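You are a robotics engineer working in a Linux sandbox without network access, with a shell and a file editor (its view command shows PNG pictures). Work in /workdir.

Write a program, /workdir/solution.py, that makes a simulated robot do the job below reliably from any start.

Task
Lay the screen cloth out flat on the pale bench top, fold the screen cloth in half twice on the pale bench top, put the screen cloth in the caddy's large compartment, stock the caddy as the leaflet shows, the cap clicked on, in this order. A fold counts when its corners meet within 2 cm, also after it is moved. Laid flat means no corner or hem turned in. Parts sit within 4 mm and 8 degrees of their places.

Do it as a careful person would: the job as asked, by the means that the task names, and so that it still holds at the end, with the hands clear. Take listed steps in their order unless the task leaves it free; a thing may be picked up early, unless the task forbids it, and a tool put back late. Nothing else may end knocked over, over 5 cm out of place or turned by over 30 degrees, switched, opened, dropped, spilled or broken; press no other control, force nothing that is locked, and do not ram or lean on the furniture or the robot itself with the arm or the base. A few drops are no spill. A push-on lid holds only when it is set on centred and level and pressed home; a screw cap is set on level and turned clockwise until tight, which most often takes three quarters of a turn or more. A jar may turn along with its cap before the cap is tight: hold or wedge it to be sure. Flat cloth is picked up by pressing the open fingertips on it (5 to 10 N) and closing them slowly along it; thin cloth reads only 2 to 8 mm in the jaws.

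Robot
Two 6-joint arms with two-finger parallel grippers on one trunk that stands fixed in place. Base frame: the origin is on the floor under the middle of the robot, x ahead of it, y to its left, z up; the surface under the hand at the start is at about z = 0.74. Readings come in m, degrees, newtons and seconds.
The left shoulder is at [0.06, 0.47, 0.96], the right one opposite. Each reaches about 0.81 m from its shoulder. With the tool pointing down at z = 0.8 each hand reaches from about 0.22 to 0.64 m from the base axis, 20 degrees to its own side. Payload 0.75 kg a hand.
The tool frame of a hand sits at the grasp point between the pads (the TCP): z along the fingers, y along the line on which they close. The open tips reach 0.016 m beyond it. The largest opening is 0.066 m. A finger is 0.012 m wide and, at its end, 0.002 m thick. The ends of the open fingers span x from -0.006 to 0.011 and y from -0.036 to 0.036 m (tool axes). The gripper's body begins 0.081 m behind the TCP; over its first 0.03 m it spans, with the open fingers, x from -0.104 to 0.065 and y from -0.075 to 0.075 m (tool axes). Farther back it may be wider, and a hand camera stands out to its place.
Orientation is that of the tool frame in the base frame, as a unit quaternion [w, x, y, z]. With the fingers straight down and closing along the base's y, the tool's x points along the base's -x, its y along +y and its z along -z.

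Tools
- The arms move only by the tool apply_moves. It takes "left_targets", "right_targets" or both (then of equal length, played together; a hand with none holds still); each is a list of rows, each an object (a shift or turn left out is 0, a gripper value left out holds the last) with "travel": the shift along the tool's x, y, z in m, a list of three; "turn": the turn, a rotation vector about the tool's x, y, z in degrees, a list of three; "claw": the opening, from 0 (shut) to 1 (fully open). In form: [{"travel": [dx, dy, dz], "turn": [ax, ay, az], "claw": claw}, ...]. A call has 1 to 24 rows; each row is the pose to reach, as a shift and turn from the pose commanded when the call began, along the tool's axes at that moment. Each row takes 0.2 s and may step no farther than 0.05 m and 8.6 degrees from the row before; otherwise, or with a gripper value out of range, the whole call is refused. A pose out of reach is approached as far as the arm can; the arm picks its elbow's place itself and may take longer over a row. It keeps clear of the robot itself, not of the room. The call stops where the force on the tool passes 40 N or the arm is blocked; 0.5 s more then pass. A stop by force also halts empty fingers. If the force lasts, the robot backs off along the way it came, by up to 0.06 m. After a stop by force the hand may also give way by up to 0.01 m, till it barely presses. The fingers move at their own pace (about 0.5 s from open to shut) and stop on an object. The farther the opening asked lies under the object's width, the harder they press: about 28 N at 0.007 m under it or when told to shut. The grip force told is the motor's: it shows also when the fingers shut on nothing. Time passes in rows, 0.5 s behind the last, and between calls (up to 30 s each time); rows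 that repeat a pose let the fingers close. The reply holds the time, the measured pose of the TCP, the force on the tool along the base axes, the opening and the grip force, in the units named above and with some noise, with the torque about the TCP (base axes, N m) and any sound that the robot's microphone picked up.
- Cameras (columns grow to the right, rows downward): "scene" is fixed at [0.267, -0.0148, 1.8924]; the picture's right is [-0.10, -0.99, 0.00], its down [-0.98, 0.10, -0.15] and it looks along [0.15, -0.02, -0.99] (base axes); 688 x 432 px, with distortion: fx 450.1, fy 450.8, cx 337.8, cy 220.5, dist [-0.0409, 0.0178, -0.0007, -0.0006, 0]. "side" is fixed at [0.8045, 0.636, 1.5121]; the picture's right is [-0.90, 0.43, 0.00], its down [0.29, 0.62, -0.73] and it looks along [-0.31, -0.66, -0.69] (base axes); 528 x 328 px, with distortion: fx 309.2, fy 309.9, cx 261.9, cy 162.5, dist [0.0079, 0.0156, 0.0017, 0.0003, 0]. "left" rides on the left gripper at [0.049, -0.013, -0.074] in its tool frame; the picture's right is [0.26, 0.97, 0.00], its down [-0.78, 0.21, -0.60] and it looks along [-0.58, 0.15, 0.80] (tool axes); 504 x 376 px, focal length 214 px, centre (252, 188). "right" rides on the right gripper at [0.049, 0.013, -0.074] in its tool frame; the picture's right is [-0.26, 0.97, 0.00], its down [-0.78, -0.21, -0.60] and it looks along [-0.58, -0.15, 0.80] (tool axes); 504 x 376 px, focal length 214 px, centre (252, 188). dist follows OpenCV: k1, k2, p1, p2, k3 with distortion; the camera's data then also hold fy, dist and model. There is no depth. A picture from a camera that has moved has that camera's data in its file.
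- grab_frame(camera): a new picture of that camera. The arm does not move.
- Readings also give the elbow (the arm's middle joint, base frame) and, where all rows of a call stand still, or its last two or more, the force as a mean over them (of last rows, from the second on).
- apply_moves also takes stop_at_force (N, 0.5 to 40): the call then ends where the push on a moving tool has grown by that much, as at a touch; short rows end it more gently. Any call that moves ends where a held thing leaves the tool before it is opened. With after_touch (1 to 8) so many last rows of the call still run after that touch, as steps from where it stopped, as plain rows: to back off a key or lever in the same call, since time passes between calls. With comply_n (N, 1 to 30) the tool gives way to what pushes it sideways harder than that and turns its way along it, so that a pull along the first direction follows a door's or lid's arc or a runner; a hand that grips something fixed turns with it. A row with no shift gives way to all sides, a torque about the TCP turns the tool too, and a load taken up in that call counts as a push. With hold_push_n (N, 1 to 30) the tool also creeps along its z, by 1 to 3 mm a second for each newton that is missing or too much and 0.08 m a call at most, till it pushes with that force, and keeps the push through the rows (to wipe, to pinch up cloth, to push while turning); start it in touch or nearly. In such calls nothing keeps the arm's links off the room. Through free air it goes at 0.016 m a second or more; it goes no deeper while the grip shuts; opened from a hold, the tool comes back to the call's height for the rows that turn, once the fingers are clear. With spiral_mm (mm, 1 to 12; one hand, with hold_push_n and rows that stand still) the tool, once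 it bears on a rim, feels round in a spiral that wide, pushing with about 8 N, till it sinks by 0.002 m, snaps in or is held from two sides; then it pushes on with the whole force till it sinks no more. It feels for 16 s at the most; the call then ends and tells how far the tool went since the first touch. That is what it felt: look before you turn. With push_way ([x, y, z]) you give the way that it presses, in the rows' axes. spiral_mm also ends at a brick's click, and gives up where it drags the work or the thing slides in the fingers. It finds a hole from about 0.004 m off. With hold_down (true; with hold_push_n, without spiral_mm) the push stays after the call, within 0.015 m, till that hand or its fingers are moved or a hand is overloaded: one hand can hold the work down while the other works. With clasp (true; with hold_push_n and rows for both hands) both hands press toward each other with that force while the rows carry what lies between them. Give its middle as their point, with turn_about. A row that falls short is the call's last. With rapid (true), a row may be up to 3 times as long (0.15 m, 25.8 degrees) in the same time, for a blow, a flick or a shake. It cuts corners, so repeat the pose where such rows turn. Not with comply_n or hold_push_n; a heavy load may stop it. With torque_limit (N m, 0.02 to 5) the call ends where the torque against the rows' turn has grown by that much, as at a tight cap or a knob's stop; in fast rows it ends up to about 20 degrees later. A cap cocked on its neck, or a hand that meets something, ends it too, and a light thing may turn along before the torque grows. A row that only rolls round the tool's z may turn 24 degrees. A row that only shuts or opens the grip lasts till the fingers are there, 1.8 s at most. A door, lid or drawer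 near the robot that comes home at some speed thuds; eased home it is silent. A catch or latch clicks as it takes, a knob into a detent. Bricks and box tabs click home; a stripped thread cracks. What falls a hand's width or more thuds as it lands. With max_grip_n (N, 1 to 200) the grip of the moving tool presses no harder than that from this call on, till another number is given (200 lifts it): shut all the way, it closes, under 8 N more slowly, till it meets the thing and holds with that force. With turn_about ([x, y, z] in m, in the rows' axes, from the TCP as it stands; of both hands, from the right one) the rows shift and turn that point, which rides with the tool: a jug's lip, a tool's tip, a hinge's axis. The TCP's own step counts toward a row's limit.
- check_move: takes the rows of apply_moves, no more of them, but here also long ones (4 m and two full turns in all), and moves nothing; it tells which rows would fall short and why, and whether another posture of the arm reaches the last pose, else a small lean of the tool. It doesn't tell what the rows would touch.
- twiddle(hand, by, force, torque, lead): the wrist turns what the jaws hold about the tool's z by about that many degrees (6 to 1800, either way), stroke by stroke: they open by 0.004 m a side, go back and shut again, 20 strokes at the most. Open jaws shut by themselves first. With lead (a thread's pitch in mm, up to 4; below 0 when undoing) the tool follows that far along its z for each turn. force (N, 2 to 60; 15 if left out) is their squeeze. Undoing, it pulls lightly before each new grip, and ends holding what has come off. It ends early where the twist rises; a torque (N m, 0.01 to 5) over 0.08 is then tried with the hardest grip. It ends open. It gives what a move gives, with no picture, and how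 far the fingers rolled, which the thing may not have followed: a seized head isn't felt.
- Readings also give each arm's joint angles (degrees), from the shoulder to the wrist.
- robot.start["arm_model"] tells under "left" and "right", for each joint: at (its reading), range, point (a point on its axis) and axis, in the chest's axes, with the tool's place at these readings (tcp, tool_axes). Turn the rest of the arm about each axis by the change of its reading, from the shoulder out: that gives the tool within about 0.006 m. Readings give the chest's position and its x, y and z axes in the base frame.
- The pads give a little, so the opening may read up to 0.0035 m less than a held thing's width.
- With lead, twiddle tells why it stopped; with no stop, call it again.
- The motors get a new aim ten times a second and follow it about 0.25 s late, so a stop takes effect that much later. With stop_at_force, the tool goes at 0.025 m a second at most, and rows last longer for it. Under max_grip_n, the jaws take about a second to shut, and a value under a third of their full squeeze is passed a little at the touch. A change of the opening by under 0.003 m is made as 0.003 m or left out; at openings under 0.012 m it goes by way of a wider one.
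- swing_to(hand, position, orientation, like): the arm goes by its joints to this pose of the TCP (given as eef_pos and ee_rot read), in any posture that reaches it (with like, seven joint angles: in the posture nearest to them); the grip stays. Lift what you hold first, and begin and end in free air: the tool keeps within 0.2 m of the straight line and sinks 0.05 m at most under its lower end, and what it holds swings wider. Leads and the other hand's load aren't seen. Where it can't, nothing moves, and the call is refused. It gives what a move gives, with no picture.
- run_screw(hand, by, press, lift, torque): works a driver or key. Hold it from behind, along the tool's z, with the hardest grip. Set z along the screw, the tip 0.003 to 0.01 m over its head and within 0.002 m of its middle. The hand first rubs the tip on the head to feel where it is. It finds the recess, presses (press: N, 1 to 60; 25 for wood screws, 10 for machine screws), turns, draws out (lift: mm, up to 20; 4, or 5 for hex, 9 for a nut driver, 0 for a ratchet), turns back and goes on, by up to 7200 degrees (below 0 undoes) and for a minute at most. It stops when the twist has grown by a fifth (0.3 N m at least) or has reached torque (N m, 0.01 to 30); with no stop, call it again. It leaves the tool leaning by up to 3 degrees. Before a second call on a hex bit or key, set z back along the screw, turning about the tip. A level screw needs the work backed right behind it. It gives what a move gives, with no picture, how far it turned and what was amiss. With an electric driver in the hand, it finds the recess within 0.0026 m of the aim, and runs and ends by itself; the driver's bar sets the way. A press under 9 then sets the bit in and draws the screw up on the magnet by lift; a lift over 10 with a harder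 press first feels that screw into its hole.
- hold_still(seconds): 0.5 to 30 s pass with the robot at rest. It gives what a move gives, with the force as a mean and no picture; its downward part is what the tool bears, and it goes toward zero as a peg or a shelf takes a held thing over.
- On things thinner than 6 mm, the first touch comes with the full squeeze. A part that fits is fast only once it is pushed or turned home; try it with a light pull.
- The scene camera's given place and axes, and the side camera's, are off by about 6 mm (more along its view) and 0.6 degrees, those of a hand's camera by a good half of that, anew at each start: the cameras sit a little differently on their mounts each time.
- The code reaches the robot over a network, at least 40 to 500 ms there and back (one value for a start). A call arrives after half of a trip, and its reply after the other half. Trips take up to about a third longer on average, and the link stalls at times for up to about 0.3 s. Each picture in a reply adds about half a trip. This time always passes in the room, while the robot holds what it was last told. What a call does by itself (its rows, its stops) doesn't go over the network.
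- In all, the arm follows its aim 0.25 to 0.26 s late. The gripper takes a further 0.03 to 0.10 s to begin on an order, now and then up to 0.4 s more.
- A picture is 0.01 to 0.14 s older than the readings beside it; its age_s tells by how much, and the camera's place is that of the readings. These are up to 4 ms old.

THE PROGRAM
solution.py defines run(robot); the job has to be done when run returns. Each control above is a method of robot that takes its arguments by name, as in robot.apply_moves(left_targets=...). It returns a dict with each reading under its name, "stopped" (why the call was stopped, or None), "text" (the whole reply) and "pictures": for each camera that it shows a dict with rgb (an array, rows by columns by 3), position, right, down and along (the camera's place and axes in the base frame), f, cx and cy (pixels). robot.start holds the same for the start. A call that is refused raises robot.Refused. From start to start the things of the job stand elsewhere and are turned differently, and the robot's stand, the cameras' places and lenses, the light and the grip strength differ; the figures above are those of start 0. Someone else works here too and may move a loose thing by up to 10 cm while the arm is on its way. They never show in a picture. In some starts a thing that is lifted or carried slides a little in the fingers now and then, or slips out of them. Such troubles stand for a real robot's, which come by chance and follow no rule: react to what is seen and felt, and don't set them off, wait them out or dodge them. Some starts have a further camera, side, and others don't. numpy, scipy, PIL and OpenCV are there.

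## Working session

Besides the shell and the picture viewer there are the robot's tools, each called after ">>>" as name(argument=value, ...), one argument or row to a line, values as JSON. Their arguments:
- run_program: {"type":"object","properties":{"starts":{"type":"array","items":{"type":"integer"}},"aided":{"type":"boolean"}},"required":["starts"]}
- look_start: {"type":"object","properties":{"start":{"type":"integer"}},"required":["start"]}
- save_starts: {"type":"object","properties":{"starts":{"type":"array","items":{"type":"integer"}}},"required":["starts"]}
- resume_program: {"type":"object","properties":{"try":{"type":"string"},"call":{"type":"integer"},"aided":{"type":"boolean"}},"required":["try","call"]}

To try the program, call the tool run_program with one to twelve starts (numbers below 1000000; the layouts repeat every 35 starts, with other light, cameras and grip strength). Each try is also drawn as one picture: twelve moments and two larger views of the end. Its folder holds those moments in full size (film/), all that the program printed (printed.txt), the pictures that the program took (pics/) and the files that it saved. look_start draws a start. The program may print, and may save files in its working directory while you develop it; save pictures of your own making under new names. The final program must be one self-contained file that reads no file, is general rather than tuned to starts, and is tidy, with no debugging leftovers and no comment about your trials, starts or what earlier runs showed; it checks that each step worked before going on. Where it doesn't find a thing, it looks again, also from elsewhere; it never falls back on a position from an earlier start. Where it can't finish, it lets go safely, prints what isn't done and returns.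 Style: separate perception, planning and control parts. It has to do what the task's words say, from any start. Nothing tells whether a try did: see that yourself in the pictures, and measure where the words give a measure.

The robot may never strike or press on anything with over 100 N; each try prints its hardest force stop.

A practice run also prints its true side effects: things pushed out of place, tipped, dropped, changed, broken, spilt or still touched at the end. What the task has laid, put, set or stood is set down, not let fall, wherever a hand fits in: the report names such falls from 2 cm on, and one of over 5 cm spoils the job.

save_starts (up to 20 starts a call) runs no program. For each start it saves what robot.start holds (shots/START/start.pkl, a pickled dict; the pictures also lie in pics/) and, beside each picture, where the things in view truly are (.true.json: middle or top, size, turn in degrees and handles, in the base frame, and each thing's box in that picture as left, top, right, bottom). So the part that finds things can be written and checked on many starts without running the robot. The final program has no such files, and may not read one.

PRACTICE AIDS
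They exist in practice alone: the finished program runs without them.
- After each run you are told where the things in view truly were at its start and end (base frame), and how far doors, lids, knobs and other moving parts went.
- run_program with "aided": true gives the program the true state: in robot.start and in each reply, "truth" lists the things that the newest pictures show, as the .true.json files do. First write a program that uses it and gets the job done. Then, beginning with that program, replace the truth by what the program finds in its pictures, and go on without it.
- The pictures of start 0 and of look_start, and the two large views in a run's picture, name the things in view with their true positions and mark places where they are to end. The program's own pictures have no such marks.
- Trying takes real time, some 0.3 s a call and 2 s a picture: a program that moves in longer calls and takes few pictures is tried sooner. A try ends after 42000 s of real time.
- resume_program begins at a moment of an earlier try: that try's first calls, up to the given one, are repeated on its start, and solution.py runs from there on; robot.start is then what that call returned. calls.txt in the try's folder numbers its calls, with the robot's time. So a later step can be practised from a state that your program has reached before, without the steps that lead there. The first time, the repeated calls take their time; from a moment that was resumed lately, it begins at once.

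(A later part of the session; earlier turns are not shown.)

```bash
cd /workdir/dev; cat a51.py; cat a23.py; python3 build.py; python3 a51.py 103 104 | head -100
```

```text
from a23 import *
rows=[]
for f in glob.glob('/workdir/runs/*_start*/c*.pkl'):
    r=int(f.split('/')[3][:3])
    if r<64: continue
    d=pickle.load(open(f,'rb')); o=Outline(d['outline'])
    if not 0.21<o.share<0.31 or 'screen cloth' not in d['truth']: continue
    if not lies_folded(o,2,0.014): continue
    T=d['truth']['screen cloth']; C=np.array(T['own_corners'])*1000
    F=o.full_corners(); k=(F@direction(35)).argmax(); F=np.roll(F,-k,0)   # far-left, near-left, near-right, far-right
    s=length(F-np.roll(F,-1,0))*1000-147; dg=length(F[:2]-F[2:])*1000-207.9; miss=-o.depth(F)*1000
    lee=next(l for l in np.arange(-0.006,0.0151,0.0005) if lies_folded(o,2,l))*1000
    rows.append((lee,f[14:-4],length(C[:,None]-C[None]).max(),length((C[:,None]-C[None])[...,:2]).max(),C[:,2].max()-C[:,2].min(),s,dg,miss,o.share*4,1000*T['top_z']-740,length(o.middle-d['caddy'][0])<0.1))
rows.sort(key=lambda r:r[0]); I=lambda a:' '.join('%3.0f'%x for x in a); seen=set()
pickle.dump(rows,open('f2rows.pkl','wb'))
for r in rows:
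    key=(r[1][:11],round(r[2]),r[10])
    if key in seen or r[10]: continue
    seen.add(key); print('%4.1f %-21s gap %3.0f xy %3.0f dz %2.0f | %s | %s | %s | %.2f top %.0f'%(*r[:5],I(r[5]),I(r[6]),I(r[7]),r[8],r[9]))
from fake import *
import lib,time,glob,pickle,re,sys
lib.log=lambda *a:None; lib.mm=lambda a:np.round(1000*np.asarray(a,float)).astype(int).tolist()
def loadc(f):
    d=pickle.load(open(f,'rb')); b=fake_bench(0,0); b.corner=d['corner']; b.tray=replace(TRAY,middle=d['tray'][0],yaw=d['tray'][1]); b.caddy=replace(CADDY,middle=d['caddy'][0],yaw=d['caddy'][1])
    b.loose={BRUSH:resting(BRUSH,b.tray.middle,BENCH_Z+LINING)}; b.cloth=Outline(d['outline'])
    v=d['view']; V=View.__new__(View); V.rgb=v['rgb']; V.pose=Pose(v['place'],v['axes']); V.focal=v['focal']; V.centre=v['centre']; V.distortion=v['dist']; V.cache={}; V.hidden=v['hidden']; V.joints=None
    return b,V,d
def files(run): return sorted(glob.glob('/workdir/runs/%s_start*/c*.pkl'%run),key=lambda f:(int(re.search(r'start(\d+)',f)[1]),int(re.search(r'/c(\d+)',f)[1])))
if __name__=='__main__':
  for f in files('041')[::2]:
    b,V,d=loadc(f); t=time.time(); g=plan_deep_hold(ERR,b,d['held'].reshape(-1,2),0); H=whole_hems(b.cloth,d['held'].reshape(-1,2))
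    if b.cloth.share<0.68 and not g: continue
    out='%s:%s %.2f hems %s'%(re.search(r'start(\d+)',f)[1],f.split('_')[-1][:-4],b.cloth.share,[round(float(c),1) for c,_ in H[:4]])
    if g:
        paths,key=raising_bar(ERR,b,g); start,tw=bar_between(g); ways=TOWARDS if (b.cloth.middle-start[:2])@direction(start[3]+90)>0 else AWAY
        key[4]=0.265; P=plan_bar_lay(ERR,b,key,tw,0.22,ways,sheet_shape(0.265,0.22,0.115),[(0,0.067),(0,0.058),(-0.035,0.008),(-0.035,0.002)])
        out+=' %s %s'%('near' if ways is TOWARDS else 'far',P and (P[1],[(lib.mm(P[0][s][-1].tip[:2]),round(float(P[0][s][-1].axes[2,1]),2)) for s in SIDES]))
    t1=time.time()-t; t=time.time(); F=b.cloth.frame()
    if b.cloth.share>0.68: out+=' pulls %s'%[bool(plan_pull(ERR,b,c)) for c in (F[::2],F[1::2])]
    print(out,'%.1f %.1f'%(t1,time.time()-t))
  b,V,d=loadc(glob.glob('/workdir/runs/041_start1/c*_f2.pkl')[0]); c=d['truth']['swab tube']['centre']; p=V.project(np.array([c[0],c[1],0.83])).round().astype(int)
  T=tints(V)[p[1]-7:p[1]+8:2,p[0]-7:p[0]+8:2]; np.set_printoptions(precision=2,suppress=True,linewidth=200); print(V.rgb[p[1],p[0]]); print(T[3:5,2:6].reshape(-1,3).T); print(TUBE)
-6.0 067_start42/c390_f20  gap  13 xy  12 dz  4 |   2  -1   0   6 |   1   3 |   6   3   4   4 | 1.01 top 16
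-6.0 103_start98/c460_f24  gap  26 xy  26 dz 10 |  -0   3  -1   4 |   5  -1 |   8   9   5   3 | 1.01 top 29
-6.0 103_start98/c472_f25  gap  19 xy  19 dz 11 |   2   3   0   5 |   5   3 |   9   9   5   7 | 1.02 top 26
-6.0 084_start41/c390_f20  gap  14 xy  14 dz 12 |   2   1   1   6 |   1   5 |   7   6   4   3 | 1.02 top 20
-6.0 067_start49/c310_f10  gap  21 xy  17 dz 17 |   2   2  -2   5 |   4   1 |   5   4   5   1 | 1.03 top 18
-6.0 084_start46/c583_f34  gap  14 xy  10 dz 11 |   1   4   1   5 |   3   4 |   6   6   5   2 | 1.03 top 14
-6.0 077_start52/c215_f0   gap  14 xy   9 dz 11 |  -1   0   1   4 |  -2   5 |   3   4   3   3 | 1.01 top 14
-6.0 083_start45/c530_f4   gap  16 xy  16 dz 13 |   1  -0   2   2 |  -0   4 |   3   3   4   2 | 1.02 top 14
-6.0 104_start132/c1053_f62 gap  11 xy   8 dz 10 |   1   1   2   6 |   3   5 |   4   4   5   5 | 1.02 top 16
-6.0 104_start132/c1019_f59 gap  16 xy   9 dz 14 |   1  -0   1   2 |  -1   4 |   3   5   4   4 | 1.01 top 17
-6.0 084_start44/c367_f20  gap  10 xy  10 dz  4 |   2  -2  -0   4 |  -1   4 |   5   4   2   4 | 1.01 top 14
-6.0 084_start47/c356_f18  gap  19 xy  14 dz 14 |   3   3  -1   6 |   1   6 |   6   7   2   3 | 1.02 top 19
-6.0 084_start47/c830_f55  gap  13 xy   9 dz 11 |  -1  -0  -2   3 |  -4   4 |   3   5  -0   3 | 1.00 top 15
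-6.0 084_start47/c841_f56  gap  12 xy   8 dz 11 |  -1  -0  -2   4 |  -5   5 |   2   5  -0   4 | 1.01 top 14
-6.0 103_start101/c779_f51 gap  17 xy  16 dz  9 |   2   1   1   7 |   3   5 |   8   5   4   7 | 1.02 top 16
-6.0 103_start101/c743_f48 gap  21 xy  20 dz 20 |  -0  -1  -2   6 |   0   2 |   6   5   5   5 | 1.01 top 23
-6.0 066_start32/c403_f14  gap  29 xy  28 dz 19 |   5  -0   1   4 |   1   5 |   4   9   4   3 | 1.02 top 23
-6.0 103_start100/c331_f13 gap  13 xy  12 dz  7 |   4  -1  -3   4 |   2   1 |   7   3   4   1 | 1.02 top 14
-6.0 104_start125/c402_f16 gap  13 xy  12 dz 10 |   2   1  -1   4 |  -1   4 |   6   5   3   4 | 1.01 top 15
-6.0 084_start51/c953_f61  gap  14 xy  13 dz  8 |   1   1   1   2 |  -2   5 |   7   6   3   5 | 1.01 top 18
-6.0 104_start138/c1175_f70 gap  13 xy  11 dz 11 |   0   3  -1   5 |  -1   6 |   4   4   1   6 | 1.02 top 17
-6.0 104_start138/c1163_f69 gap  18 xy  13 dz 16 |  -1   3  -1   3 |  -3   5 |   4   4   0   6 | 1.01 top 17
-6.0 103_start71/c400_f18  gap  15 xy  15 dz  2 |  -0  -2  -2   7 |  -3   4 |   7   5   1   5 | 1.00 top 16
-6.0 103_start71/c388_f17  gap  16 xy  16 dz  2 |   0   0  -2   3 |  -2   3 |   7   4   4   4 | 0.99 top 17
-6.0 084_start48/c375_f18  gap  17 xy  15 dz 12 |   0   1  -0   6 |   1   3 |   3   4   3   4 | 1.03 top 18
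-6.0 084_start48/c364_f17  gap  16 xy  13 dz 12 |   2  -2  -3   3 |  -4   4 |   2   5   2   5 | 1.01 top 21
-6.0 104_start112/c447_f23 gap  12 xy  12 dz  4 |   3  -0  -3   6 |   1   4 |   8   5   1   4 | 1.01 top 15
-6.0 104_start112/c459_f24 gap  10 xy  10 dz  4 |   2   1  -2   7 |   2   3 |   7   5   2   3 | 1.01 top 14
-6.0 067_start57/c674_f39  gap  17 xy  17 dz  6 |  -1   3  -0   2 |  -1   4 |   2   9   4   5 | 1.01 top 23
-5.5 065_start20/c265_f0   gap  14 xy  13 dz  6 |   4  -1  -1   7 |   4   2 |   8   5   6   2 | 1.03 top 17
-5.5 084_start46/c329_f16  gap  21 xy  13 dz 17 |   4   1   0   4 |   3   4 |   7   5   4   5 | 1.03 top 21
-5.5 104_start132/c1031_f60 gap  15 xy   7 dz 14 |  -0  -0  -1   7 |   1   3 |   5   3   4   5 | 1.02 top 17
-5.5 104_start122/c760_f43 gap  12 xy  10 dz  6 |   2   2   2   2 |  -2   7 |   4   4   3   4 | 1.02 top 19
-5.0 085_start43/c295_f0   gap  17 xy  17 dz  6 |   6   4  -4   5 |   4   4 |   5   8   7   0 | 1.03 top 22
-5.0 084_start64/c552_f25  gap  16 xy   8 dz 15 |   4   0   2   6 |   1   7 |   5   4   1   5 | 1.03 top 17
-5.0 084_start64/c563_f26  gap  17 xy   7 dz 16 |   3   4   0   4 |   2   6 |   4   3   3   3 | 1.03 top 17
-5.0 084_start50/c961_f64  gap  26 xy  26 dz 18 |   7  -1   1   6 |   2   7 |  10   4   3   6 | 1.03 top 19
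-5.0 104_start127/c549_f30 gap  10 xy   7 dz  8 |   7  -2   1   4 |   1   6 |   9   6   3   2 | 1.03 top 18
-5.0 067_start42/c380_f19  gap  17 xy  17 dz  3 |   1   0  -0   3 |   1   1 |   5   3   5   2 | 1.01 top 17
-5.0 084_start46/c594_f35  gap  13 xy   9 dz 11 |   3   3  -1   7 |   2   6 |   6   7   3   5 | 1.03 top 15
-5.0 077_start52/c226_f1   gap  12 xy   9 dz 11 |   0   2   0   8 |   0   7 |   4   5   3   4 | 1.02 top 14
-5.0 103_start101/c755_f49 gap  19 xy  19 dz 16 |  -0   1   0   8 |  -0   7 |   4   6   4   7 | 1.01 top 20
-5.0 103_start100/c350_f15 gap  14 xy  13 dz  9 |   4  -1  -2   8 |   1   5 |   6   5   1   4 | 1.02 top 15
-5.0 104_start124/c313_f18 gap  16 xy  16 dz  5 |  -9   5   5   5 |  -0   5 |  -0   7   6   4 | 1.02 top 26
-4.5 067_start52/c463_f21  gap  23 xy  22 dz  5 |   8   0  -2   5 |   6   1 |   8   4   3   0 | 1.03 top 15
-4.5 066_start26/c532_f23  gap  24 xy  12 dz 21 |  -0  -3   2   8 |   3   2 |   9   5   6   5 | 1.02 top 24
-4.5 067_start38/c449_f23  gap  25 xy  25 dz 11 |   2  -2   2   8 |   3   4 |   6   2   5   6 | 1.01 top 28
-4.0 084_start56/c731_f39  gap  25 xy  24 dz 17 |   3   3  -8  -0 |  -8   5 |   5  11   7   1 | 0.98 top 24
-4.0 066_start27/c348_f11  gap  14 xy  13 dz  8 |   7  -0  -1   7 |   6   3 |  11   3   4   4 | 1.03 top 12
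-4.0 103_start71/c991_f62  gap  23 xy  20 dz 11 |   8  -1  -2   6 |   6   1 |  11   3   2   2 | 1.03 top 16
-4.0 067_start38/c459_f24  gap  24 xy  24 dz 10 |   0  -1   3   9 |   1   7 |   4   3   4   8 | 1.02 top 27
-4.0 104_start130/c572_f28 gap  21 xy  21 dz  6 |   0   1   5   7 |   3   6 |   7   4   2   6 | 1.04 top 23
-4.0 104_start130/c591_f30 gap  20 xy  20 dz  6 |   1   3   3   8 |   5   6 |   7   4   3   5 | 1.04 top 21
-4.0 064_start20/c264_f0   gap  14 xy  14 dz  6 |   5  -2   1   9 |   7   2 |  11   5   6   3 | 1.03 top 16
-3.5 084_start46/c340_f17  gap  20 xy  13 dz 17 |   4   1   0   9 |   3   7 |   7   7   3   7 | 1.04 top 21
-3.5 103_start93/c532_f31  gap  18 xy  16 dz  7 |   5   0  -1   9 |   5   4 |   9   5   3   3 | 1.04 top 15
-3.5 103_start93/c511_f29  gap  21 xy  20 dz  6 |   4  -2  -0   9 |   5   2 |  10   5   3   2 | 1.02 top 16
-3.5 103_start71/c979_f61  gap  22 xy  21 dz 10 |   9  -1  -3   3 |   5   1 |  12   4   3   3 | 1.02 top 19
-3.0 068_start52/c233_f0   gap  33 xy  32 dz 15 |   7   3  -1   7 |   3   8 |   5  11   3   2 | 1.05 top 23
-3.0 066_start23/c539_f27  gap  14 xy  12 dz  8 |   9  -4  -1   9 |   5   4 |   8   8   6   1 | 1.05 top 18
-2.5 085_start43/c306_f1   gap  15 xy  15 dz  6 |   6   7  -2  10 |   5  10 |   7  10  10   2 | 1.05 top 19
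-2.5 103_start72/c291_f10  gap  19 xy  19 dz  9 |   1  -3  -1  10 |   5   0 |  11   2   5   5 | 1.01 top 17
-2.0 103_start72/c303_f11  gap  16 xy  16 dz 10 |  -0  -1   1  11 |   2   5 |   8   5   4   5 | 1.03 top 17
-2.0 067_start52/c477_f23  gap  21 xy  21 dz  4 |   6   1  -0  11 |   5   8 |   6   6   2   5 | 1.03 top 16
-2.0 084_start43/c290_f12  gap  14 xy  13 dz  7 |   9   5  -1   6 |   3  10 |   6  12   6   2 | 1.06 top 23
-1.5 084_start56/c742_f40  gap  22 xy  19 dz 17 |   3   2  -4   6 |  -6  11 |   7  14   4   4 | 1.01 top 21
-1.5 104_start124/c760_f48 gap  26 xy  25 dz 20 |   7  -3  -0  11 |   7   4 |  11  14   2   3 | 1.04 top 27
-1.0 104_start108/c280_f13 gap  21 xy  21 dz  4 |   6  -2  -0  12 |   6   5 |  11   2   2   8 | 1.04 top 16
-1.0 104_start124/c787_f52 gap  22 xy  21 dz 14 |   8   3  -2  11 |   8   6 |  14  14   5   1 | 1.04 top 25
-1.0 067_start57/c661_f38  gap  21 xy  21 dz  6 |  12   1  -4  11 |   3  11 |  10   8   4   6 | 1.05 top 13
-0.5 100_start43/c279_f0   gap  14 xy  13 dz  6 |  12  -1  -4   6 |  -1  10 |   6  12   5   2 | 1.03 top 26
-0.5 084_start43/c279_f11  gap  15 xy  13 dz  6 |  12  -2  -2   6 |  -1  11 |   6  15   4   3 | 1.04 top 24
-0.5 067_start38/c1070_f68 gap  28 xy  28 dz 23 |  -4   2  -0  12 |   3   4 |   9   8   6   4 | 1.03 top 24
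 0.0 104_start108/c270_f12 gap  19 xy  19 dz  4 |   6  -0  -2  13 |   5   6 |  11   3   0   8 | 1.04 top 17
 0.0 067_start48/c320_f15  gap  15 xy  14 dz  6 |   4  -1  -2  13 |   8   2 |  11   4   4   4 | 1.03 top 17
 0.0 067_start48/c306_f13  gap  16 xy  15 dz  6 |   4  -3  -1  13 |   9   0 |  12   2   6   3 | 1.04 top 17
 0.5 104_start108/c253_f9  gap  22 xy  22 dz  4 |   6   0   1  13 |   6   8 |  12   3  -0   9 | 1.05 top 19
 1.0 103_start70/c415_f22  gap  24 xy  24 dz  4 |  10  -2  -4  14 |  11   1 |  15   4   4   1 | 1.06 top 17
 1.0 102_start43/c292_f1   gap  15 xy  14 dz  6 |  12   5  -0   9 |   5  13 |   6  13   5   3 | 1.07 top 24
 1.5 104_start109/c980_f57 gap  24 xy  23 dz  8 |  14  -3   3  -0 |  -3  13 |   7  15  13   4 | 1.02 top 36
 1.5 104_start109/c967_f55 gap  23 xy  22 dz  7 |  14   3  -1   2 |   2  10 |   8  14  15   3 | 1.03 top 34
 1.5 102_start43/c317_f3   gap  11 xy  11 dz  5 |  14   5   1   6 |   5  14 |   7  14   6   2 | 1.07 top 24
 1.5 067_start54/c696_f37  gap  20 xy  20 dz  2 |  14 -10  -0   9 |  -2  10 |   9  15   4   4 | 1.02 top 26
 1.5 101_start43/c296_f2   gap  18 xy  16 dz  7 |  14   4  -6   6 |  -1  14 |   6  17   6   3 | 1.04 top 30
 2.0 068_start52/c244_f1   gap  16 xy  13 dz  9 |  10   0  -3  10 |  -2  14 |   4  15   2   5 | 1.05 top 18
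 2.5 104_start124/c297_f17 gap  18 xy  18 dz  6 |   1  -1   2  15 |   8   4 |  10   3   5   6 | 1.03 top 28
 2.5 104_start124/c274_f13 gap  21 xy  21 dz  6 |   4   4   4  15 |  14   5 |  13   5   6   5 | 1.07 top 27
 2.5 104_start124/c777_f51 gap  23 xy  22 dz 17 |   5   3  -0  15 |   9   7 |  13  13   4   3 | 1.06 top 28
 3.0 067_start38/c1083_f70 gap  29 xy  27 dz 24 |  -0   2   1  16 |   4   9 |  10  10   6   6 | 1.04 top 25
 3.0 067_start39/c936_f51  gap  34 xy  27 dz 24 |  -2  -3   1  16 |   7   2 |  14   2   5   3 | 1.03 top 26
 3.5 103_start70/c398_f19  gap  29 xy  29 dz  4 |  12  -4  -6  11 |  10  -1 |  19   4   2   2 | 1.03 top 21
 4.5 067_start54/c710_f39  gap  15 xy  15 dz  3 |  17  -3  -0   8 |  -0  16 |   8  18   2   5 | 1.04 top 20
 5.0 103_start70/c704_f44  gap  28 xy  28 dz  7 |  13   3  -1  18 |  12  11 |  20  13   5   5 | 1.08 top 27
 5.5 104_start109/c313_f13 gap  37 xy  37 dz  2 |   5  -1   1  16 |  12   3 |  21   3   2   2 | 1.05 top 17
 5.5 104_start109/c953_f53 gap  25 xy  24 dz  7 |  17  -3  -3   1 |  -3  10 |   8  21  10   1 | 1.01 top 29
 6.0 104_start124/c286_f15 gap  19 xy  19 dz  6 |   2  -4   1  19 |   6   6 |  10   3   3   6 | 1.05 top 28
 6.5 101_start43/c280_f0   gap  19 xy  18 dz  7 |  19  -1  -7   2 |  -4  13 |   6  20   4   3 | 1.02 top 29
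 7.0 073_start52/c228_f1   gap  26 xy  24 dz  9 |   8   0   1  20 |  11   9 |  16   7   3   7 | 1.07 top 26
 8.0 104_start125/c910_f50 gap  52 xy  51 dz  4 |   2 -10 -12  21 |  -6   5 |  15   3   0   5 | 1.02 top 28
 8.0 066_start25/c334_f10  gap  37 xy  37 dz  5 |   1   7  -3  21 |  11   8 |   9   9  10   3 | 1.07 top 21
```

```bash
cd /workdir/dev; grep -H -E "RISE.*share 0.2" ../runs/104_*/log.txt | cut -c9-220; rm -f ../view/a.png; python3 y.py 4 0.8 $(grep -H -E "RISE.*share 0.2" ../runs/104_*/log.txt | sed -E 's/..\/runs\/([^/]*)\/log.txt:\[([0-9]*) .*/\1\/s\2_peek.jpg/')
```

```text
104_start108/log.txt:[283 t703] RISE 4.4 true [3.0, 4.0, 3.0, 7.0] pointed False in [6.8, 12.0, 13.2, 13.4] lack 11.0 yaw 59 share 0.26
104_start112/log.txt:[462 t1003] RISE 6.3 true [5.0, 4.0, 5.0, 8.0] pointed True in [10.5, 8.7, 6.5, 9.4] lack 7.3 yaw 52 share 0.25
104_start122/log.txt:[775 t1745] RISE 8.5 true [5.0, 11.0, 9.0, 8.0] pointed False in [2.3, 5.4, 1.5, 3.7] lack 2.8 yaw 54 share 0.26
104_start124/log.txt:[790 t1760] RISE 16.1 true [15.0, 8.0, 5.0, 1.0] pointed True in [19.1, 18.8, 18.4, 25.6] lack 14.4 yaw 47 share 0.26
104_start124/log.txt:[805 t1795] RISE 11.4 true [11.0, 8.0, 4.0, 1.0] pointed False in [18.0, 15.6, 14.6, 21.0] lack 12.2 yaw 47 share 0.26
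104_start125/log.txt:[417 t922] RISE 11.3 true [2.0, 8.0, 9.0, 12.0] pointed True in [2.2, 3.1, 1.8, 1.7] lack 5.4 yaw 52 share 0.26
104_start127/log.txt:[564 t1256] RISE 12.5 true [12.0, 2.0, 2.0, 5.0] pointed False in [5.2, 4.2, 4.4, 4.6] lack 8.3 yaw 49 share 0.26
104_start130/log.txt:[587 t1233] RISE 9.1 true [7.0, 1.0, 1.0, 2.0] pointed False in [-0.5, 2.8, 3.4, -0.5] lack 6.6 yaw 52 share 0.26
104_start132/log.txt:[1034 t2473] RISE 15.0 true [15.0, 1.0, 5.0, 10.0] pointed True in [9.6, 11.4, 9.4, 6.7] lack 4.8 yaw 50 share 0.25
104_start132/log.txt:[1049 t2511] RISE 10.4 true [11.0, 1.0, 4.0, 9.0] pointed True in [10.1, 10.4, 8.5, 5.7] lack 4.4 yaw 49 share 0.26
104_start138/log.txt:[375 t793] RISE 15.7 true [17.0, 6.0, 2.0, 10.0] pointed True in [4.7, 11.4, 1.8, 2.1] lack 4.9 yaw 50 share 0.26
104_start138/log.txt:[390 t827] RISE 7.6 true [11.0, 3.0, 1.0, 7.0] pointed False in [13.8, 8.2, 4.3, 4.7] lack 7.0 yaw 50 share 0.26
104_start138/log.txt:[1178 t2562] RISE 11.2 true [2.0, 1.0, 10.0, 12.0] pointed True in [4.5, 2.6, -0.1, 9.2] lack 3.4 yaw 52 share 0.26
```

View /workdir/view/a.png

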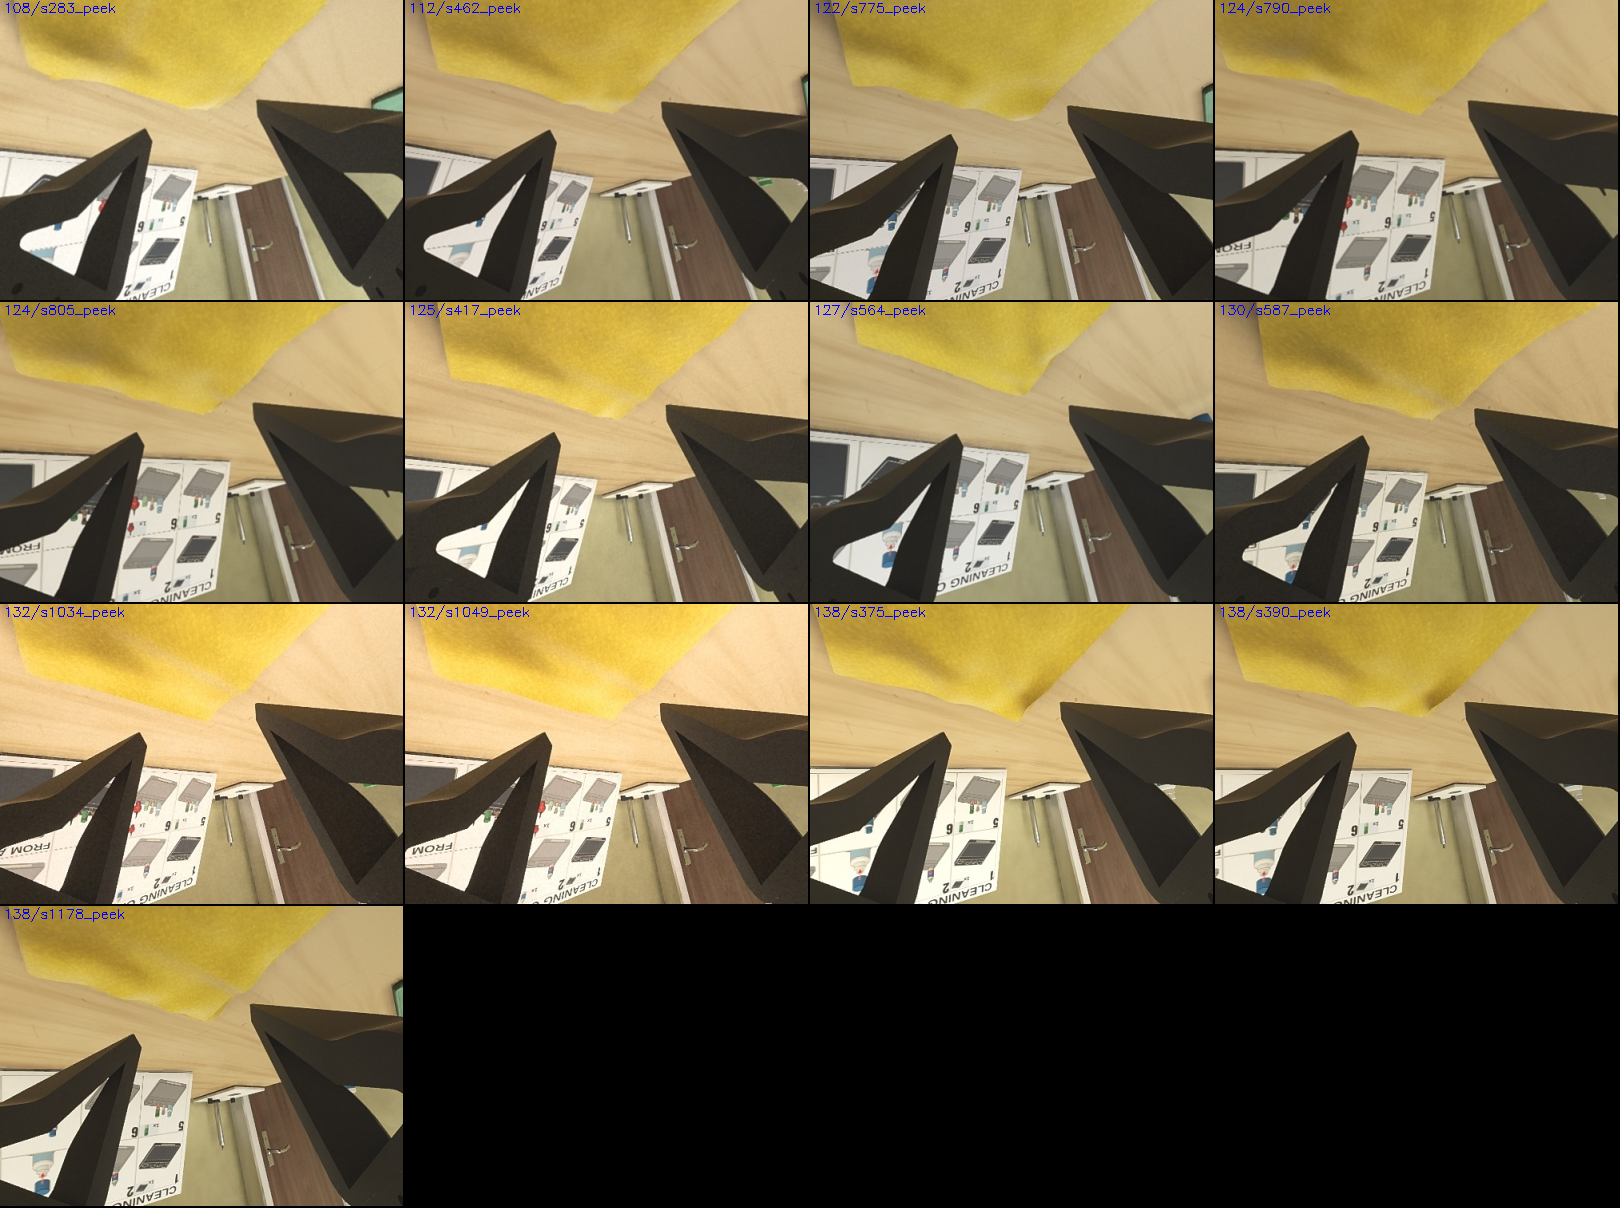

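```bash
cd /workdir/dev; cat t12.py; for s in 108 124 130 109; do echo $s; grep -E "LAYERS|STEP (make|put|fold it in half again)|carry plan" ../runs/104_start$s/log.txt | cut -c1-170; done
```

```text
class Enough(Exception): pass
FILM+=['ridge']; CAP_T=2300
ORDER=[None]
def f1(rig,bench):
    grips=needed(plan_first_fold(rig.errors,bench))[0]; key,tw=bar_between(grips); F=tc()
    r=np.argsort(F[:,:2]@direction(key[3])); f=lambda i:F[i,:2]@direction(key[3]+90); o=sorted(r[:2],key=f)+sorted(r[2:],key=f)   # Lb Lt Rb Rt
    ORDER[0]=[o[3],o[2],o[0],o[1]]; log('FLATZ',mm(F[ORDER[0],2]-BENCH_Z),'bar',round(key[3])); fold_once(rig,bench)
def mid_hook(bench): layers(bench,ORDER[0]); LAST[0]=bench.cloth
def q(k):
    def g(bench):
        if LAST[0] is not bench.cloth: layers(bench,ORDER[0])
        LAST[0]=bench.cloth; return OLD[k][2](bench)
    return g
OLD=list(CLOTH_STEPS); LAST=[None]
for k in (1,2,3,4): CLOTH_STEPS[k]=(OLD[k][0],f1 if k==1 else OLD[k][1],q(k))
_spread=spread_once
def spread_once(rig,*a):
    if rig.reply['t']>CAP_T: raise Enough()
    return _spread(rig,*a)
_handle=handle
def handle(rig,*a):
    if rig.reply['t']>CAP_T+400: raise Enough()
    return _handle(rig,*a)
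def run(robot):
    rig=begin(robot)
    try:
        bench=find_bench(rig,get_ready(rig)); checkpoint(rig,'ready')
        for part in PARTS: search(rig,bench,part)
        put_cloth_away(rig,bench,[])
        if rig.reply['t']<1200: log('AGAIN'); put_cloth_away(rig,bench,[])
        stock_caddy(rig,bench); log('ALL STOCKED'); look_at_cloth(rig,bench); layers(bench,ORDER[0])
    except Exception: log(traceback.format_exc())
    log('real',time.time()-T0)
108
[228 t568] LAYERS u [143 139 140 142] v [ 148  150 -146 -144] z [6 5 1 2] max 296 top 0.753 share 1.98 [151.1, 297.1]
[253 t628] LAYERS u [138 140 156 144] v [71 70 60 66] z [4 5 1 5] max 22 top 0.759 share 1.05 [154.2, 156.6]
[253 t628] STEP fold it in half again True [154.2, 156.6]
[254 t632] carry plan [397.8, -104.0] -106 45
[265 t659] LAYERS u [141 142 157 143] v [72 71 62 67] z [4 5 3 7] max 19 top 0.757 share 1.04 [154.1, 156.5]
[267 t659] LAYERS u [141 142 157 143] v [72 70 61 66] z [4 5 3 7] max 19 top 0.757 share 1.04 [154.3, 156.5]
[267 t659] STEP make its corners meet False [154.3, 156.5]
[270 t667] LAYERS u [141 142 157 143] v [72 70 62 67] z [4 5 3 7] max 19 top 0.757 share 1.04 [154.1, 156.6]
[270 t667] carry plan [464.0, -201.0] -82 40
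[280 t694] LAYERS u [138 140 156 143] v [73 73 63 67] z [3 4 3 7] max 21 top 0.756 share 1.04 [154.4, 157.0]
[287 t710] LAYERS u [138 140 156 143] v [74 73 63 68] z [3 4 3 7] max 21 top 0.756 share 1.04 [154.2, 157.0]
[287 t710] STEP make its corners meet True [154.2, 157.0]
[288 t714] carry plan [469.5, -222.8] -79 40
[298 t739] LAYERS u [147 149 157 147] v [74 73 64 66] z [ 6  7  7 11] max 14 top 0.76 share 1.03 [153.1, 154.1]
[298 t739] STEP put it in the caddy True [153.1, 154.1]
124
[232 t487] LAYERS u [142 141 143 143] v [ 155  150 -146 -142] z [4 1 1 2] max 301 top 0.748 share 2.05 [150.8, 300.7]
[257 t540] LAYERS u [142 155 159 140] v [63 51 55 65] z [1 3 5 7] max 21 top 0.768 share 1.07 [152.8, 162.7]
[257 t540] STEP fold it in half again True [152.8, 162.7]
[258 t544] carry plan [427.5, -118.4] -113 45
[269 t568] LAYERS u [145 157 161 142] v [66 55 58 68] z [1 3 5 7] max 21 top 0.767 share 1.07 [152.6, 162.0]
[271 t568] LAYERS u [145 157 160 142] v [67 55 59 68] z [1 3 5 7] max 21 top 0.767 share 1.07 [153.2, 162.0]
[271 t568] STEP make its corners meet False [153.2, 162.0]
[274 t573] LAYERS u [145 157 160 142] v [66 55 58 68] z [1 3 5 7] max 21 top 0.767 share 1.07 [152.7, 162.2]
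[274 t573] carry plan [467.8, -299.0] -86 40
[284 t602] LAYERS u [146 158 161 144] v [60 47 51 57] z [1 3 5 7] max 19 top 0.768 share 1.05 [152.0, 162.6]
[286 t602] LAYERS u [146 158 161 144] v [59 47 50 57] z [1 3 5 7] max 19 top 0.768 share 1.05 [152.0, 162.5]
[286 t602] STEP make its corners meet False [152.0, 162.5]
[289 t606] LAYERS u [146 158 161 143] v [60 48 51 58] z [1 3 5 7] max 19 top 0.768 share 1.05 [152.1, 162.6]
[289 t606] carry plan [474.3, -322.0] -86 40
[735 t1642] LAYERS u [132 134 135 137] v [ 150  151 -140 -141] z [11  1  9 15] max 293 top 0.755 share 1.99 [149.7, 298.7]
[760 t1695] LAYERS u [131 154 146 139] v [63 52 59 63] z [ 1  7 13 21] max 26 top 0.767 share 1.04 [155.1, 156.9]
[760 t1695] STEP fold it in half again True [155.1, 156.9]
[761 t1698] carry plan [427.1, -114.0] -112 45
[772 t1723] LAYERS u [140 159 151 145] v [60 49 56 61] z [ 1  6 11 18] max 23 top 0.768 share 1.06 [155.4, 160.1]
[774 t1723] LAYERS u [140 159 151 145] v [60 49 56 61] z [ 1  6 11 18] max 23 top 0.768 share 1.06 [155.3, 160.2]
[774 t1723] STEP make its corners meet False [155.3, 160.2]
[777 t1728] LAYERS u [140 159 151 145] v [60 49 56 61] z [ 1  6 11 18] max 23 top 0.768 share 1.06 [155.4, 160.1]
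[777 t1728] carry plan [468.8, -296.2] -90 40
[787 t1752] LAYERS u [134 153 147 142] v [61 51 57 62] z [ 1  5  8 15] max 22 top 0.765 share 1.04 [155.9, 156.8]
[809 t1801] LAYERS u [136 155 148 141] v [60 49 55 59] z [ 1  4  8 11] max 22 top 0.765 share 1.05 [154.3, 157.8]
[809 t1801] STEP make its corners meet True [154.3, 157.8]
[810 t1804] carry plan [468.6, -314.0] -91 40
[820 t1827] LAYERS u [149 157 150 144] v [61 56 61 66] z [ 5 12 14 15] max 17 top 0.763 share 1.04 [154.4, 154.7]
[820 t1827] STEP put it in the caddy True [154.4, 154.7]
[1054 t2203] LAYERS u [149 156 150 144] v [62 56 62 66] z [ 5 12 14 15] max 17 top 0.763 share 1.04 [154.1, 155.1]
130
[548 t1148] LAYERS u [143 134 151 153] v [ 142  147 -147 -151] z [11  3  1  4] max 298 top 0.756 share 2.00 [148.6, 298.8]
[572 t1199] LAYERS u [140 154 156 152] v [80 65 70 75] z [1 1 2 7] max 21 top 0.763 share 1.04 [151.7, 153.1]
[572 t1199] STEP fold it in half again True [151.7, 153.1]
[573 t1202] carry plan [383.5, -113.5] -109 40
[584 t1226] LAYERS u [140 153 154 149] v [81 66 72 76] z [1 1 2 7] max 20 top 0.761 share 1.04 [150.9, 154.2]
[591 t1239] LAYERS u [139 153 153 149] v [82 67 72 77] z [1 1 2 7] max 20 top 0.761 share 1.04 [150.9, 154.4]
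[591 t1239] STEP make its corners meet True [150.9, 154.4]
[592 t1242] carry plan [452.5, -204.0] -85 40
[602 t1264] LAYERS u [149 153 154 150] v [79 74 78 80] z [ 5  6  9 15] max 12 top 0.759 share 1.01 [148.5, 153.2]
[602 t1264] STEP put it in the caddy True [148.5, 153.2]
[883 t1686] LAYERS u [149 153 154 150] v [79 74 78 80] z [ 5  6  9 15] max 12 top 0.759 share 1.01 [148.5, 153.0]
109
[275 t626] LAYERS u [143 141 141 143] v [ 148  146 -150 -148] z [4 1 1 2] max 298 top 0.75 share 1.98 [150.9, 296.6]
[299 t681] LAYERS u [135 138 165 147] v [75 72 52 64] z [1 2 1 4] max 38 top 0.758 share 1.06 [153.1, 163.8]
[299 t681] STEP fold it in half again False [153.1, 163.8]
[302 t685] LAYERS u [135 138 165 147] v [75 72 52 65] z [1 2 1 4] max 38 top 0.758 share 1.06 [153.1, 163.6]
[596 t1426] LAYERS u [145 143 144 145] v [ 148  148 -148 -145] z [3 1 1 3] max 295 top 0.75 share 1.99 [148.8, 296.9]
[620 t1481] LAYERS u [132 137 164 148] v [73 69 50 53] z [ 6  6  5 11] max 40 top 0.758 share 1.07 [157.6, 163.0]
[620 t1481] STEP fold it in half again False [157.6, 163.0]
[623 t1485] LAYERS u [132 137 164 148] v [73 68 50 53] z [ 6  6  5 11] max 40 top 0.758 share 1.07 [157.9, 162.8]
[929 t2252] LAYERS u [134 132 124 131] v [ 137  140 -149 -150] z [2 1 1 1] max 290 top 0.76 share 1.87 [146.8, 294.3]
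[953 t2308] LAYERS u [129 149 149 146] v [45 41 51 63] z [ 9  7 11  4] max 25 top 0.769 share 1.01 [149.8, 160.9]
[953 t2308] STEP fold it in half again True [149.8, 160.9]
[954 t2312] carry plan [349.8, -117.0] -109 40
[965 t2338] LAYERS u [132 151 149 146] v [52 48 59 70] z [ 9  8 11  4] max 23 top 0.774 share 1.03 [152.3, 160.2]
[967 t2338] LAYERS u [132 151 149 145] v [52 48 59 70] z [ 9  8 11  4] max 23 top 0.774 share 1.03 [152.2, 160.2]
[967 t2338] STEP make its corners meet False [152.2, 160.2]
[970 t2345] LAYERS u [132 151 149 145] v [52 48 59 70] z [ 9  8 11  4] max 23 top 0.774 share 1.04 [152.3, 160.0]
[970 t2345] carry plan [410.9, -244.5] -87 40
[980 t2371] LAYERS u [132 150 148 146] v [44 40 51 62] z [ 8  7 10  2] max 24 top 0.776 share 1.02 [150.8, 161.1]
[982 t2371] LAYERS u [132 150 148 146] v [44 40 51 62] z [ 8  7 10  2] max 24 top 0.776 share 1.02 [150.6, 160.6]
[982 t2371] STEP make its corners meet False [150.6, 160.6]
[985 t2377] LAYERS u [132 150 148 146] v [44 40 51 62] z [ 8  7 10  2] max 24 top 0.776 share 1.02 [150.5, 160.8]
[985 t2377] carry plan [410.8, -265.0] -90 40
[995 t2408] LAYERS u [131 149 146 146] v [50 47 57 68] z [ 8  7 10  1] max 24 top 0.777 share 1.02 [150.3, 161.2]
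[997 t2408] LAYERS u [131 149 146 146] v [50 47 58 69] z [ 8  7 10  1] max 24 top 0.777 share 1.02 [150.3, 161.1]
[997 t2408] STEP make its corners meet False [150.3, 161.1]
```

```bash
cd /workdir/dev; cat a56.py; cat > a59.py <<'E'
import sys,glob,re,numpy as np
np.set_printoptions(precision=1,suppress=True,linewidth=200)
def parse(l): return np.array([[float(x) for x in g.split()] for g in re.findall(r'[uvz] \[([^\]]*)\]',l)])
S={k:[] for k in ('F1','F2','E','C')}
for run in sys.argv[1:]:
  T={k:[] for k in S}
  for d in sorted(glob.glob('/workdir/runs/%s_start*'%run)):
    last=None; first=True
    for l in open(d+'/log.txt'):
        if 'LAYERS' in l: last=parse(l)
        if 'STEP' in l and last is not None:
            k='F2' if 'again' in l else 'F1' if 'in half' in l else 'E' if 'meet' in l else 'C' if 'caddy' in l else None
            if k=='F2': first=True
            if k and ('True' in l or k=='E') and (k!='E' or first): T[k].append(last)
            if k=='E': first=False
  for k in T:
    if T[k]: A=np.array(T[k]); A=A-A.mean(2,keepdims=True); print(run,k,len(A),'u',A[:,0].mean(0),A[:,0].std(0),'v',A[:,1].mean(0),A[:,1].std(0)); S[k]+=T[k]
for k in ('E','C'):
  A=np.array(S[k]); print(k)
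  for du in (-4,-2,0,2,4,6):
    row=[]
    for dv in (2,0,-2,-4,-6):
        B=A.copy(); B[:,0,:2]+=du; B[:,1,[0,3]]+=dv
        g=np.linalg.norm(B[:,:,:,None]-B[:,:,None],axis=1).max((1,2)); row.append('%.1f(%d)'%(g.mean(),(g>19.5).sum()))
    print(du,*row)
E
python3 a59.py 084 103 104
```

```text
import sys,glob,re,numpy as np
R=[]
for run in sys.argv[1:]:
  for d in sorted(glob.glob('/workdir/runs/%s_start*'%run)):
    last=None;fz=''
    for l in open(d+'/log.txt'):
        if 'FLATZ' in l: fz=l.split('FLATZ')[1].strip()
        if 'LAYERS' in l: last=l
        if re.search('STEP fold it in half (True|False)',l) and last:
            u,v,z=[np.array(x.split(),float) for x in re.findall(r'[uvz] \[([-\d ]+)\]',last)]
            print(d[14:],l.split()[-3],'du R %3.0f L %3.0f  dv R %3.0f L %3.0f'%(u[0]-u[1],u[3]-u[2],v[0]-v[1],v[3]-v[2]),z,last.split('share')[1].strip(),fz)
            if 'True' in l: R.append([u[0]-u[1],u[3]-u[2],v[0]-v[1],v[3]-v[2]])
print(np.mean(R,0),np.std(R,0))
084 F1 17 u [ 1.6 -0.6 -0.2 -0.7] [2.7 3.1 2.7 3.9] v [ 145.9  147.5 -147.8 -145.6] [2.1 1.7 1.6 2.2]
084 F2 10 u [-4.3  2.5  4.6 -2.8] [1.4 2.2 2.3 1.6] v [ 4.5 -3.5  0.1 -1.2] [3.6 3.7 1.9 3. ]
084 C 10 u [-1.   2.8  3.1 -4.8] [1.4 1.1 1.1 1.7] v [ 3.6 -1.4  0.2 -2.5] [3.5 1.3 1.8 4.1]
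103 F1 18 u [ 1.1  0.4 -2.3  0.9] [2.2 3.5 3.2 2.3] v [ 146.4  147.2 -146.7 -146.9] [2.1 1.8 2.1 2.1]
103 F2 9 u [-10.4   4.    6.5  -0.1] [2.9 3.4 2.6 3.6] v [ 5.7 -1.5 -5.2  0.9] [1.9 2.3 1.1 4. ]
103 E 8 u [-7.8  3.8  5.5 -1.5] [1.9 3.  1.3 2.5] v [ 5.9 -0.6 -4.9 -0.4] [2.  1.2 1.1 2.7]
103 C 7 u [-1.1  2.   2.6 -3.5] [0.9 2.1 1.1 2.7] v [ 3.   0.1 -3.6  0.4] [1.8 0.7 1.2 1.3]
104 F1 22 u [ 0.6 -1.8 -0.   1.3] [1.9 2.7 2.6 2. ] v [ 145.9  147.5 -146.7 -146.7] [2.3 1.6 2.  1.7]
104 F2 12 u [-7.2  2.5  5.4 -0.6] [3.6 4.2 3.3 3.1] v [ 3.1 -3.5 -1.4  1.8] [2.9 3.7 2.1 4.3]
104 E 12 u [-5.9  3.3  4.9 -2.3] [2.8 3.3 2.9 2.7] v [ 3.3 -3.4 -1.4  1.5] [3.  3.6 2.  4.4]
104 C 10 u [-1.9  2.1  2.5 -2.6] [1.4 1.9 2.1 1.5] v [ 2.9 -0.9 -0.9 -1.1] [2.  2.4 1.7 3.2]
E
-4 20.2(13) 19.3(11) 18.6(9) 18.2(7) 17.9(7)
-2 18.9(9) 17.9(8) 17.2(5) 16.7(4) 16.5(4)
0 17.9(8) 16.8(6) 16.1(4) 15.8(4) 15.7(3)
2 17.4(7) 16.4(6) 15.6(5) 15.3(4) 15.2(2)
4 17.4(7) 16.4(6) 15.8(5) 15.4(3) 15.4(4)
6 17.9(7) 17.1(8) 16.5(6) 16.3(5) 16.2(5)
C
-4 14.8(2) 14.4(2) 14.2(1) 14.1(2) 14.3(2)
-2 14.5(2) 14.1(1) 13.9(1) 13.8(2) 14.1(2)
0 14.6(2) 14.1(1) 13.9(1) 14.0(2) 14.4(2)
2 14.9(1) 14.6(1) 14.5(1) 14.7(2) 15.1(2)
4 15.8(3) 15.5(2) 15.4(1) 15.6(2) 16.0(2)
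6 16.9(6) 16.7(6) 16.7(6) 16.8(6) 17.2(6)
```

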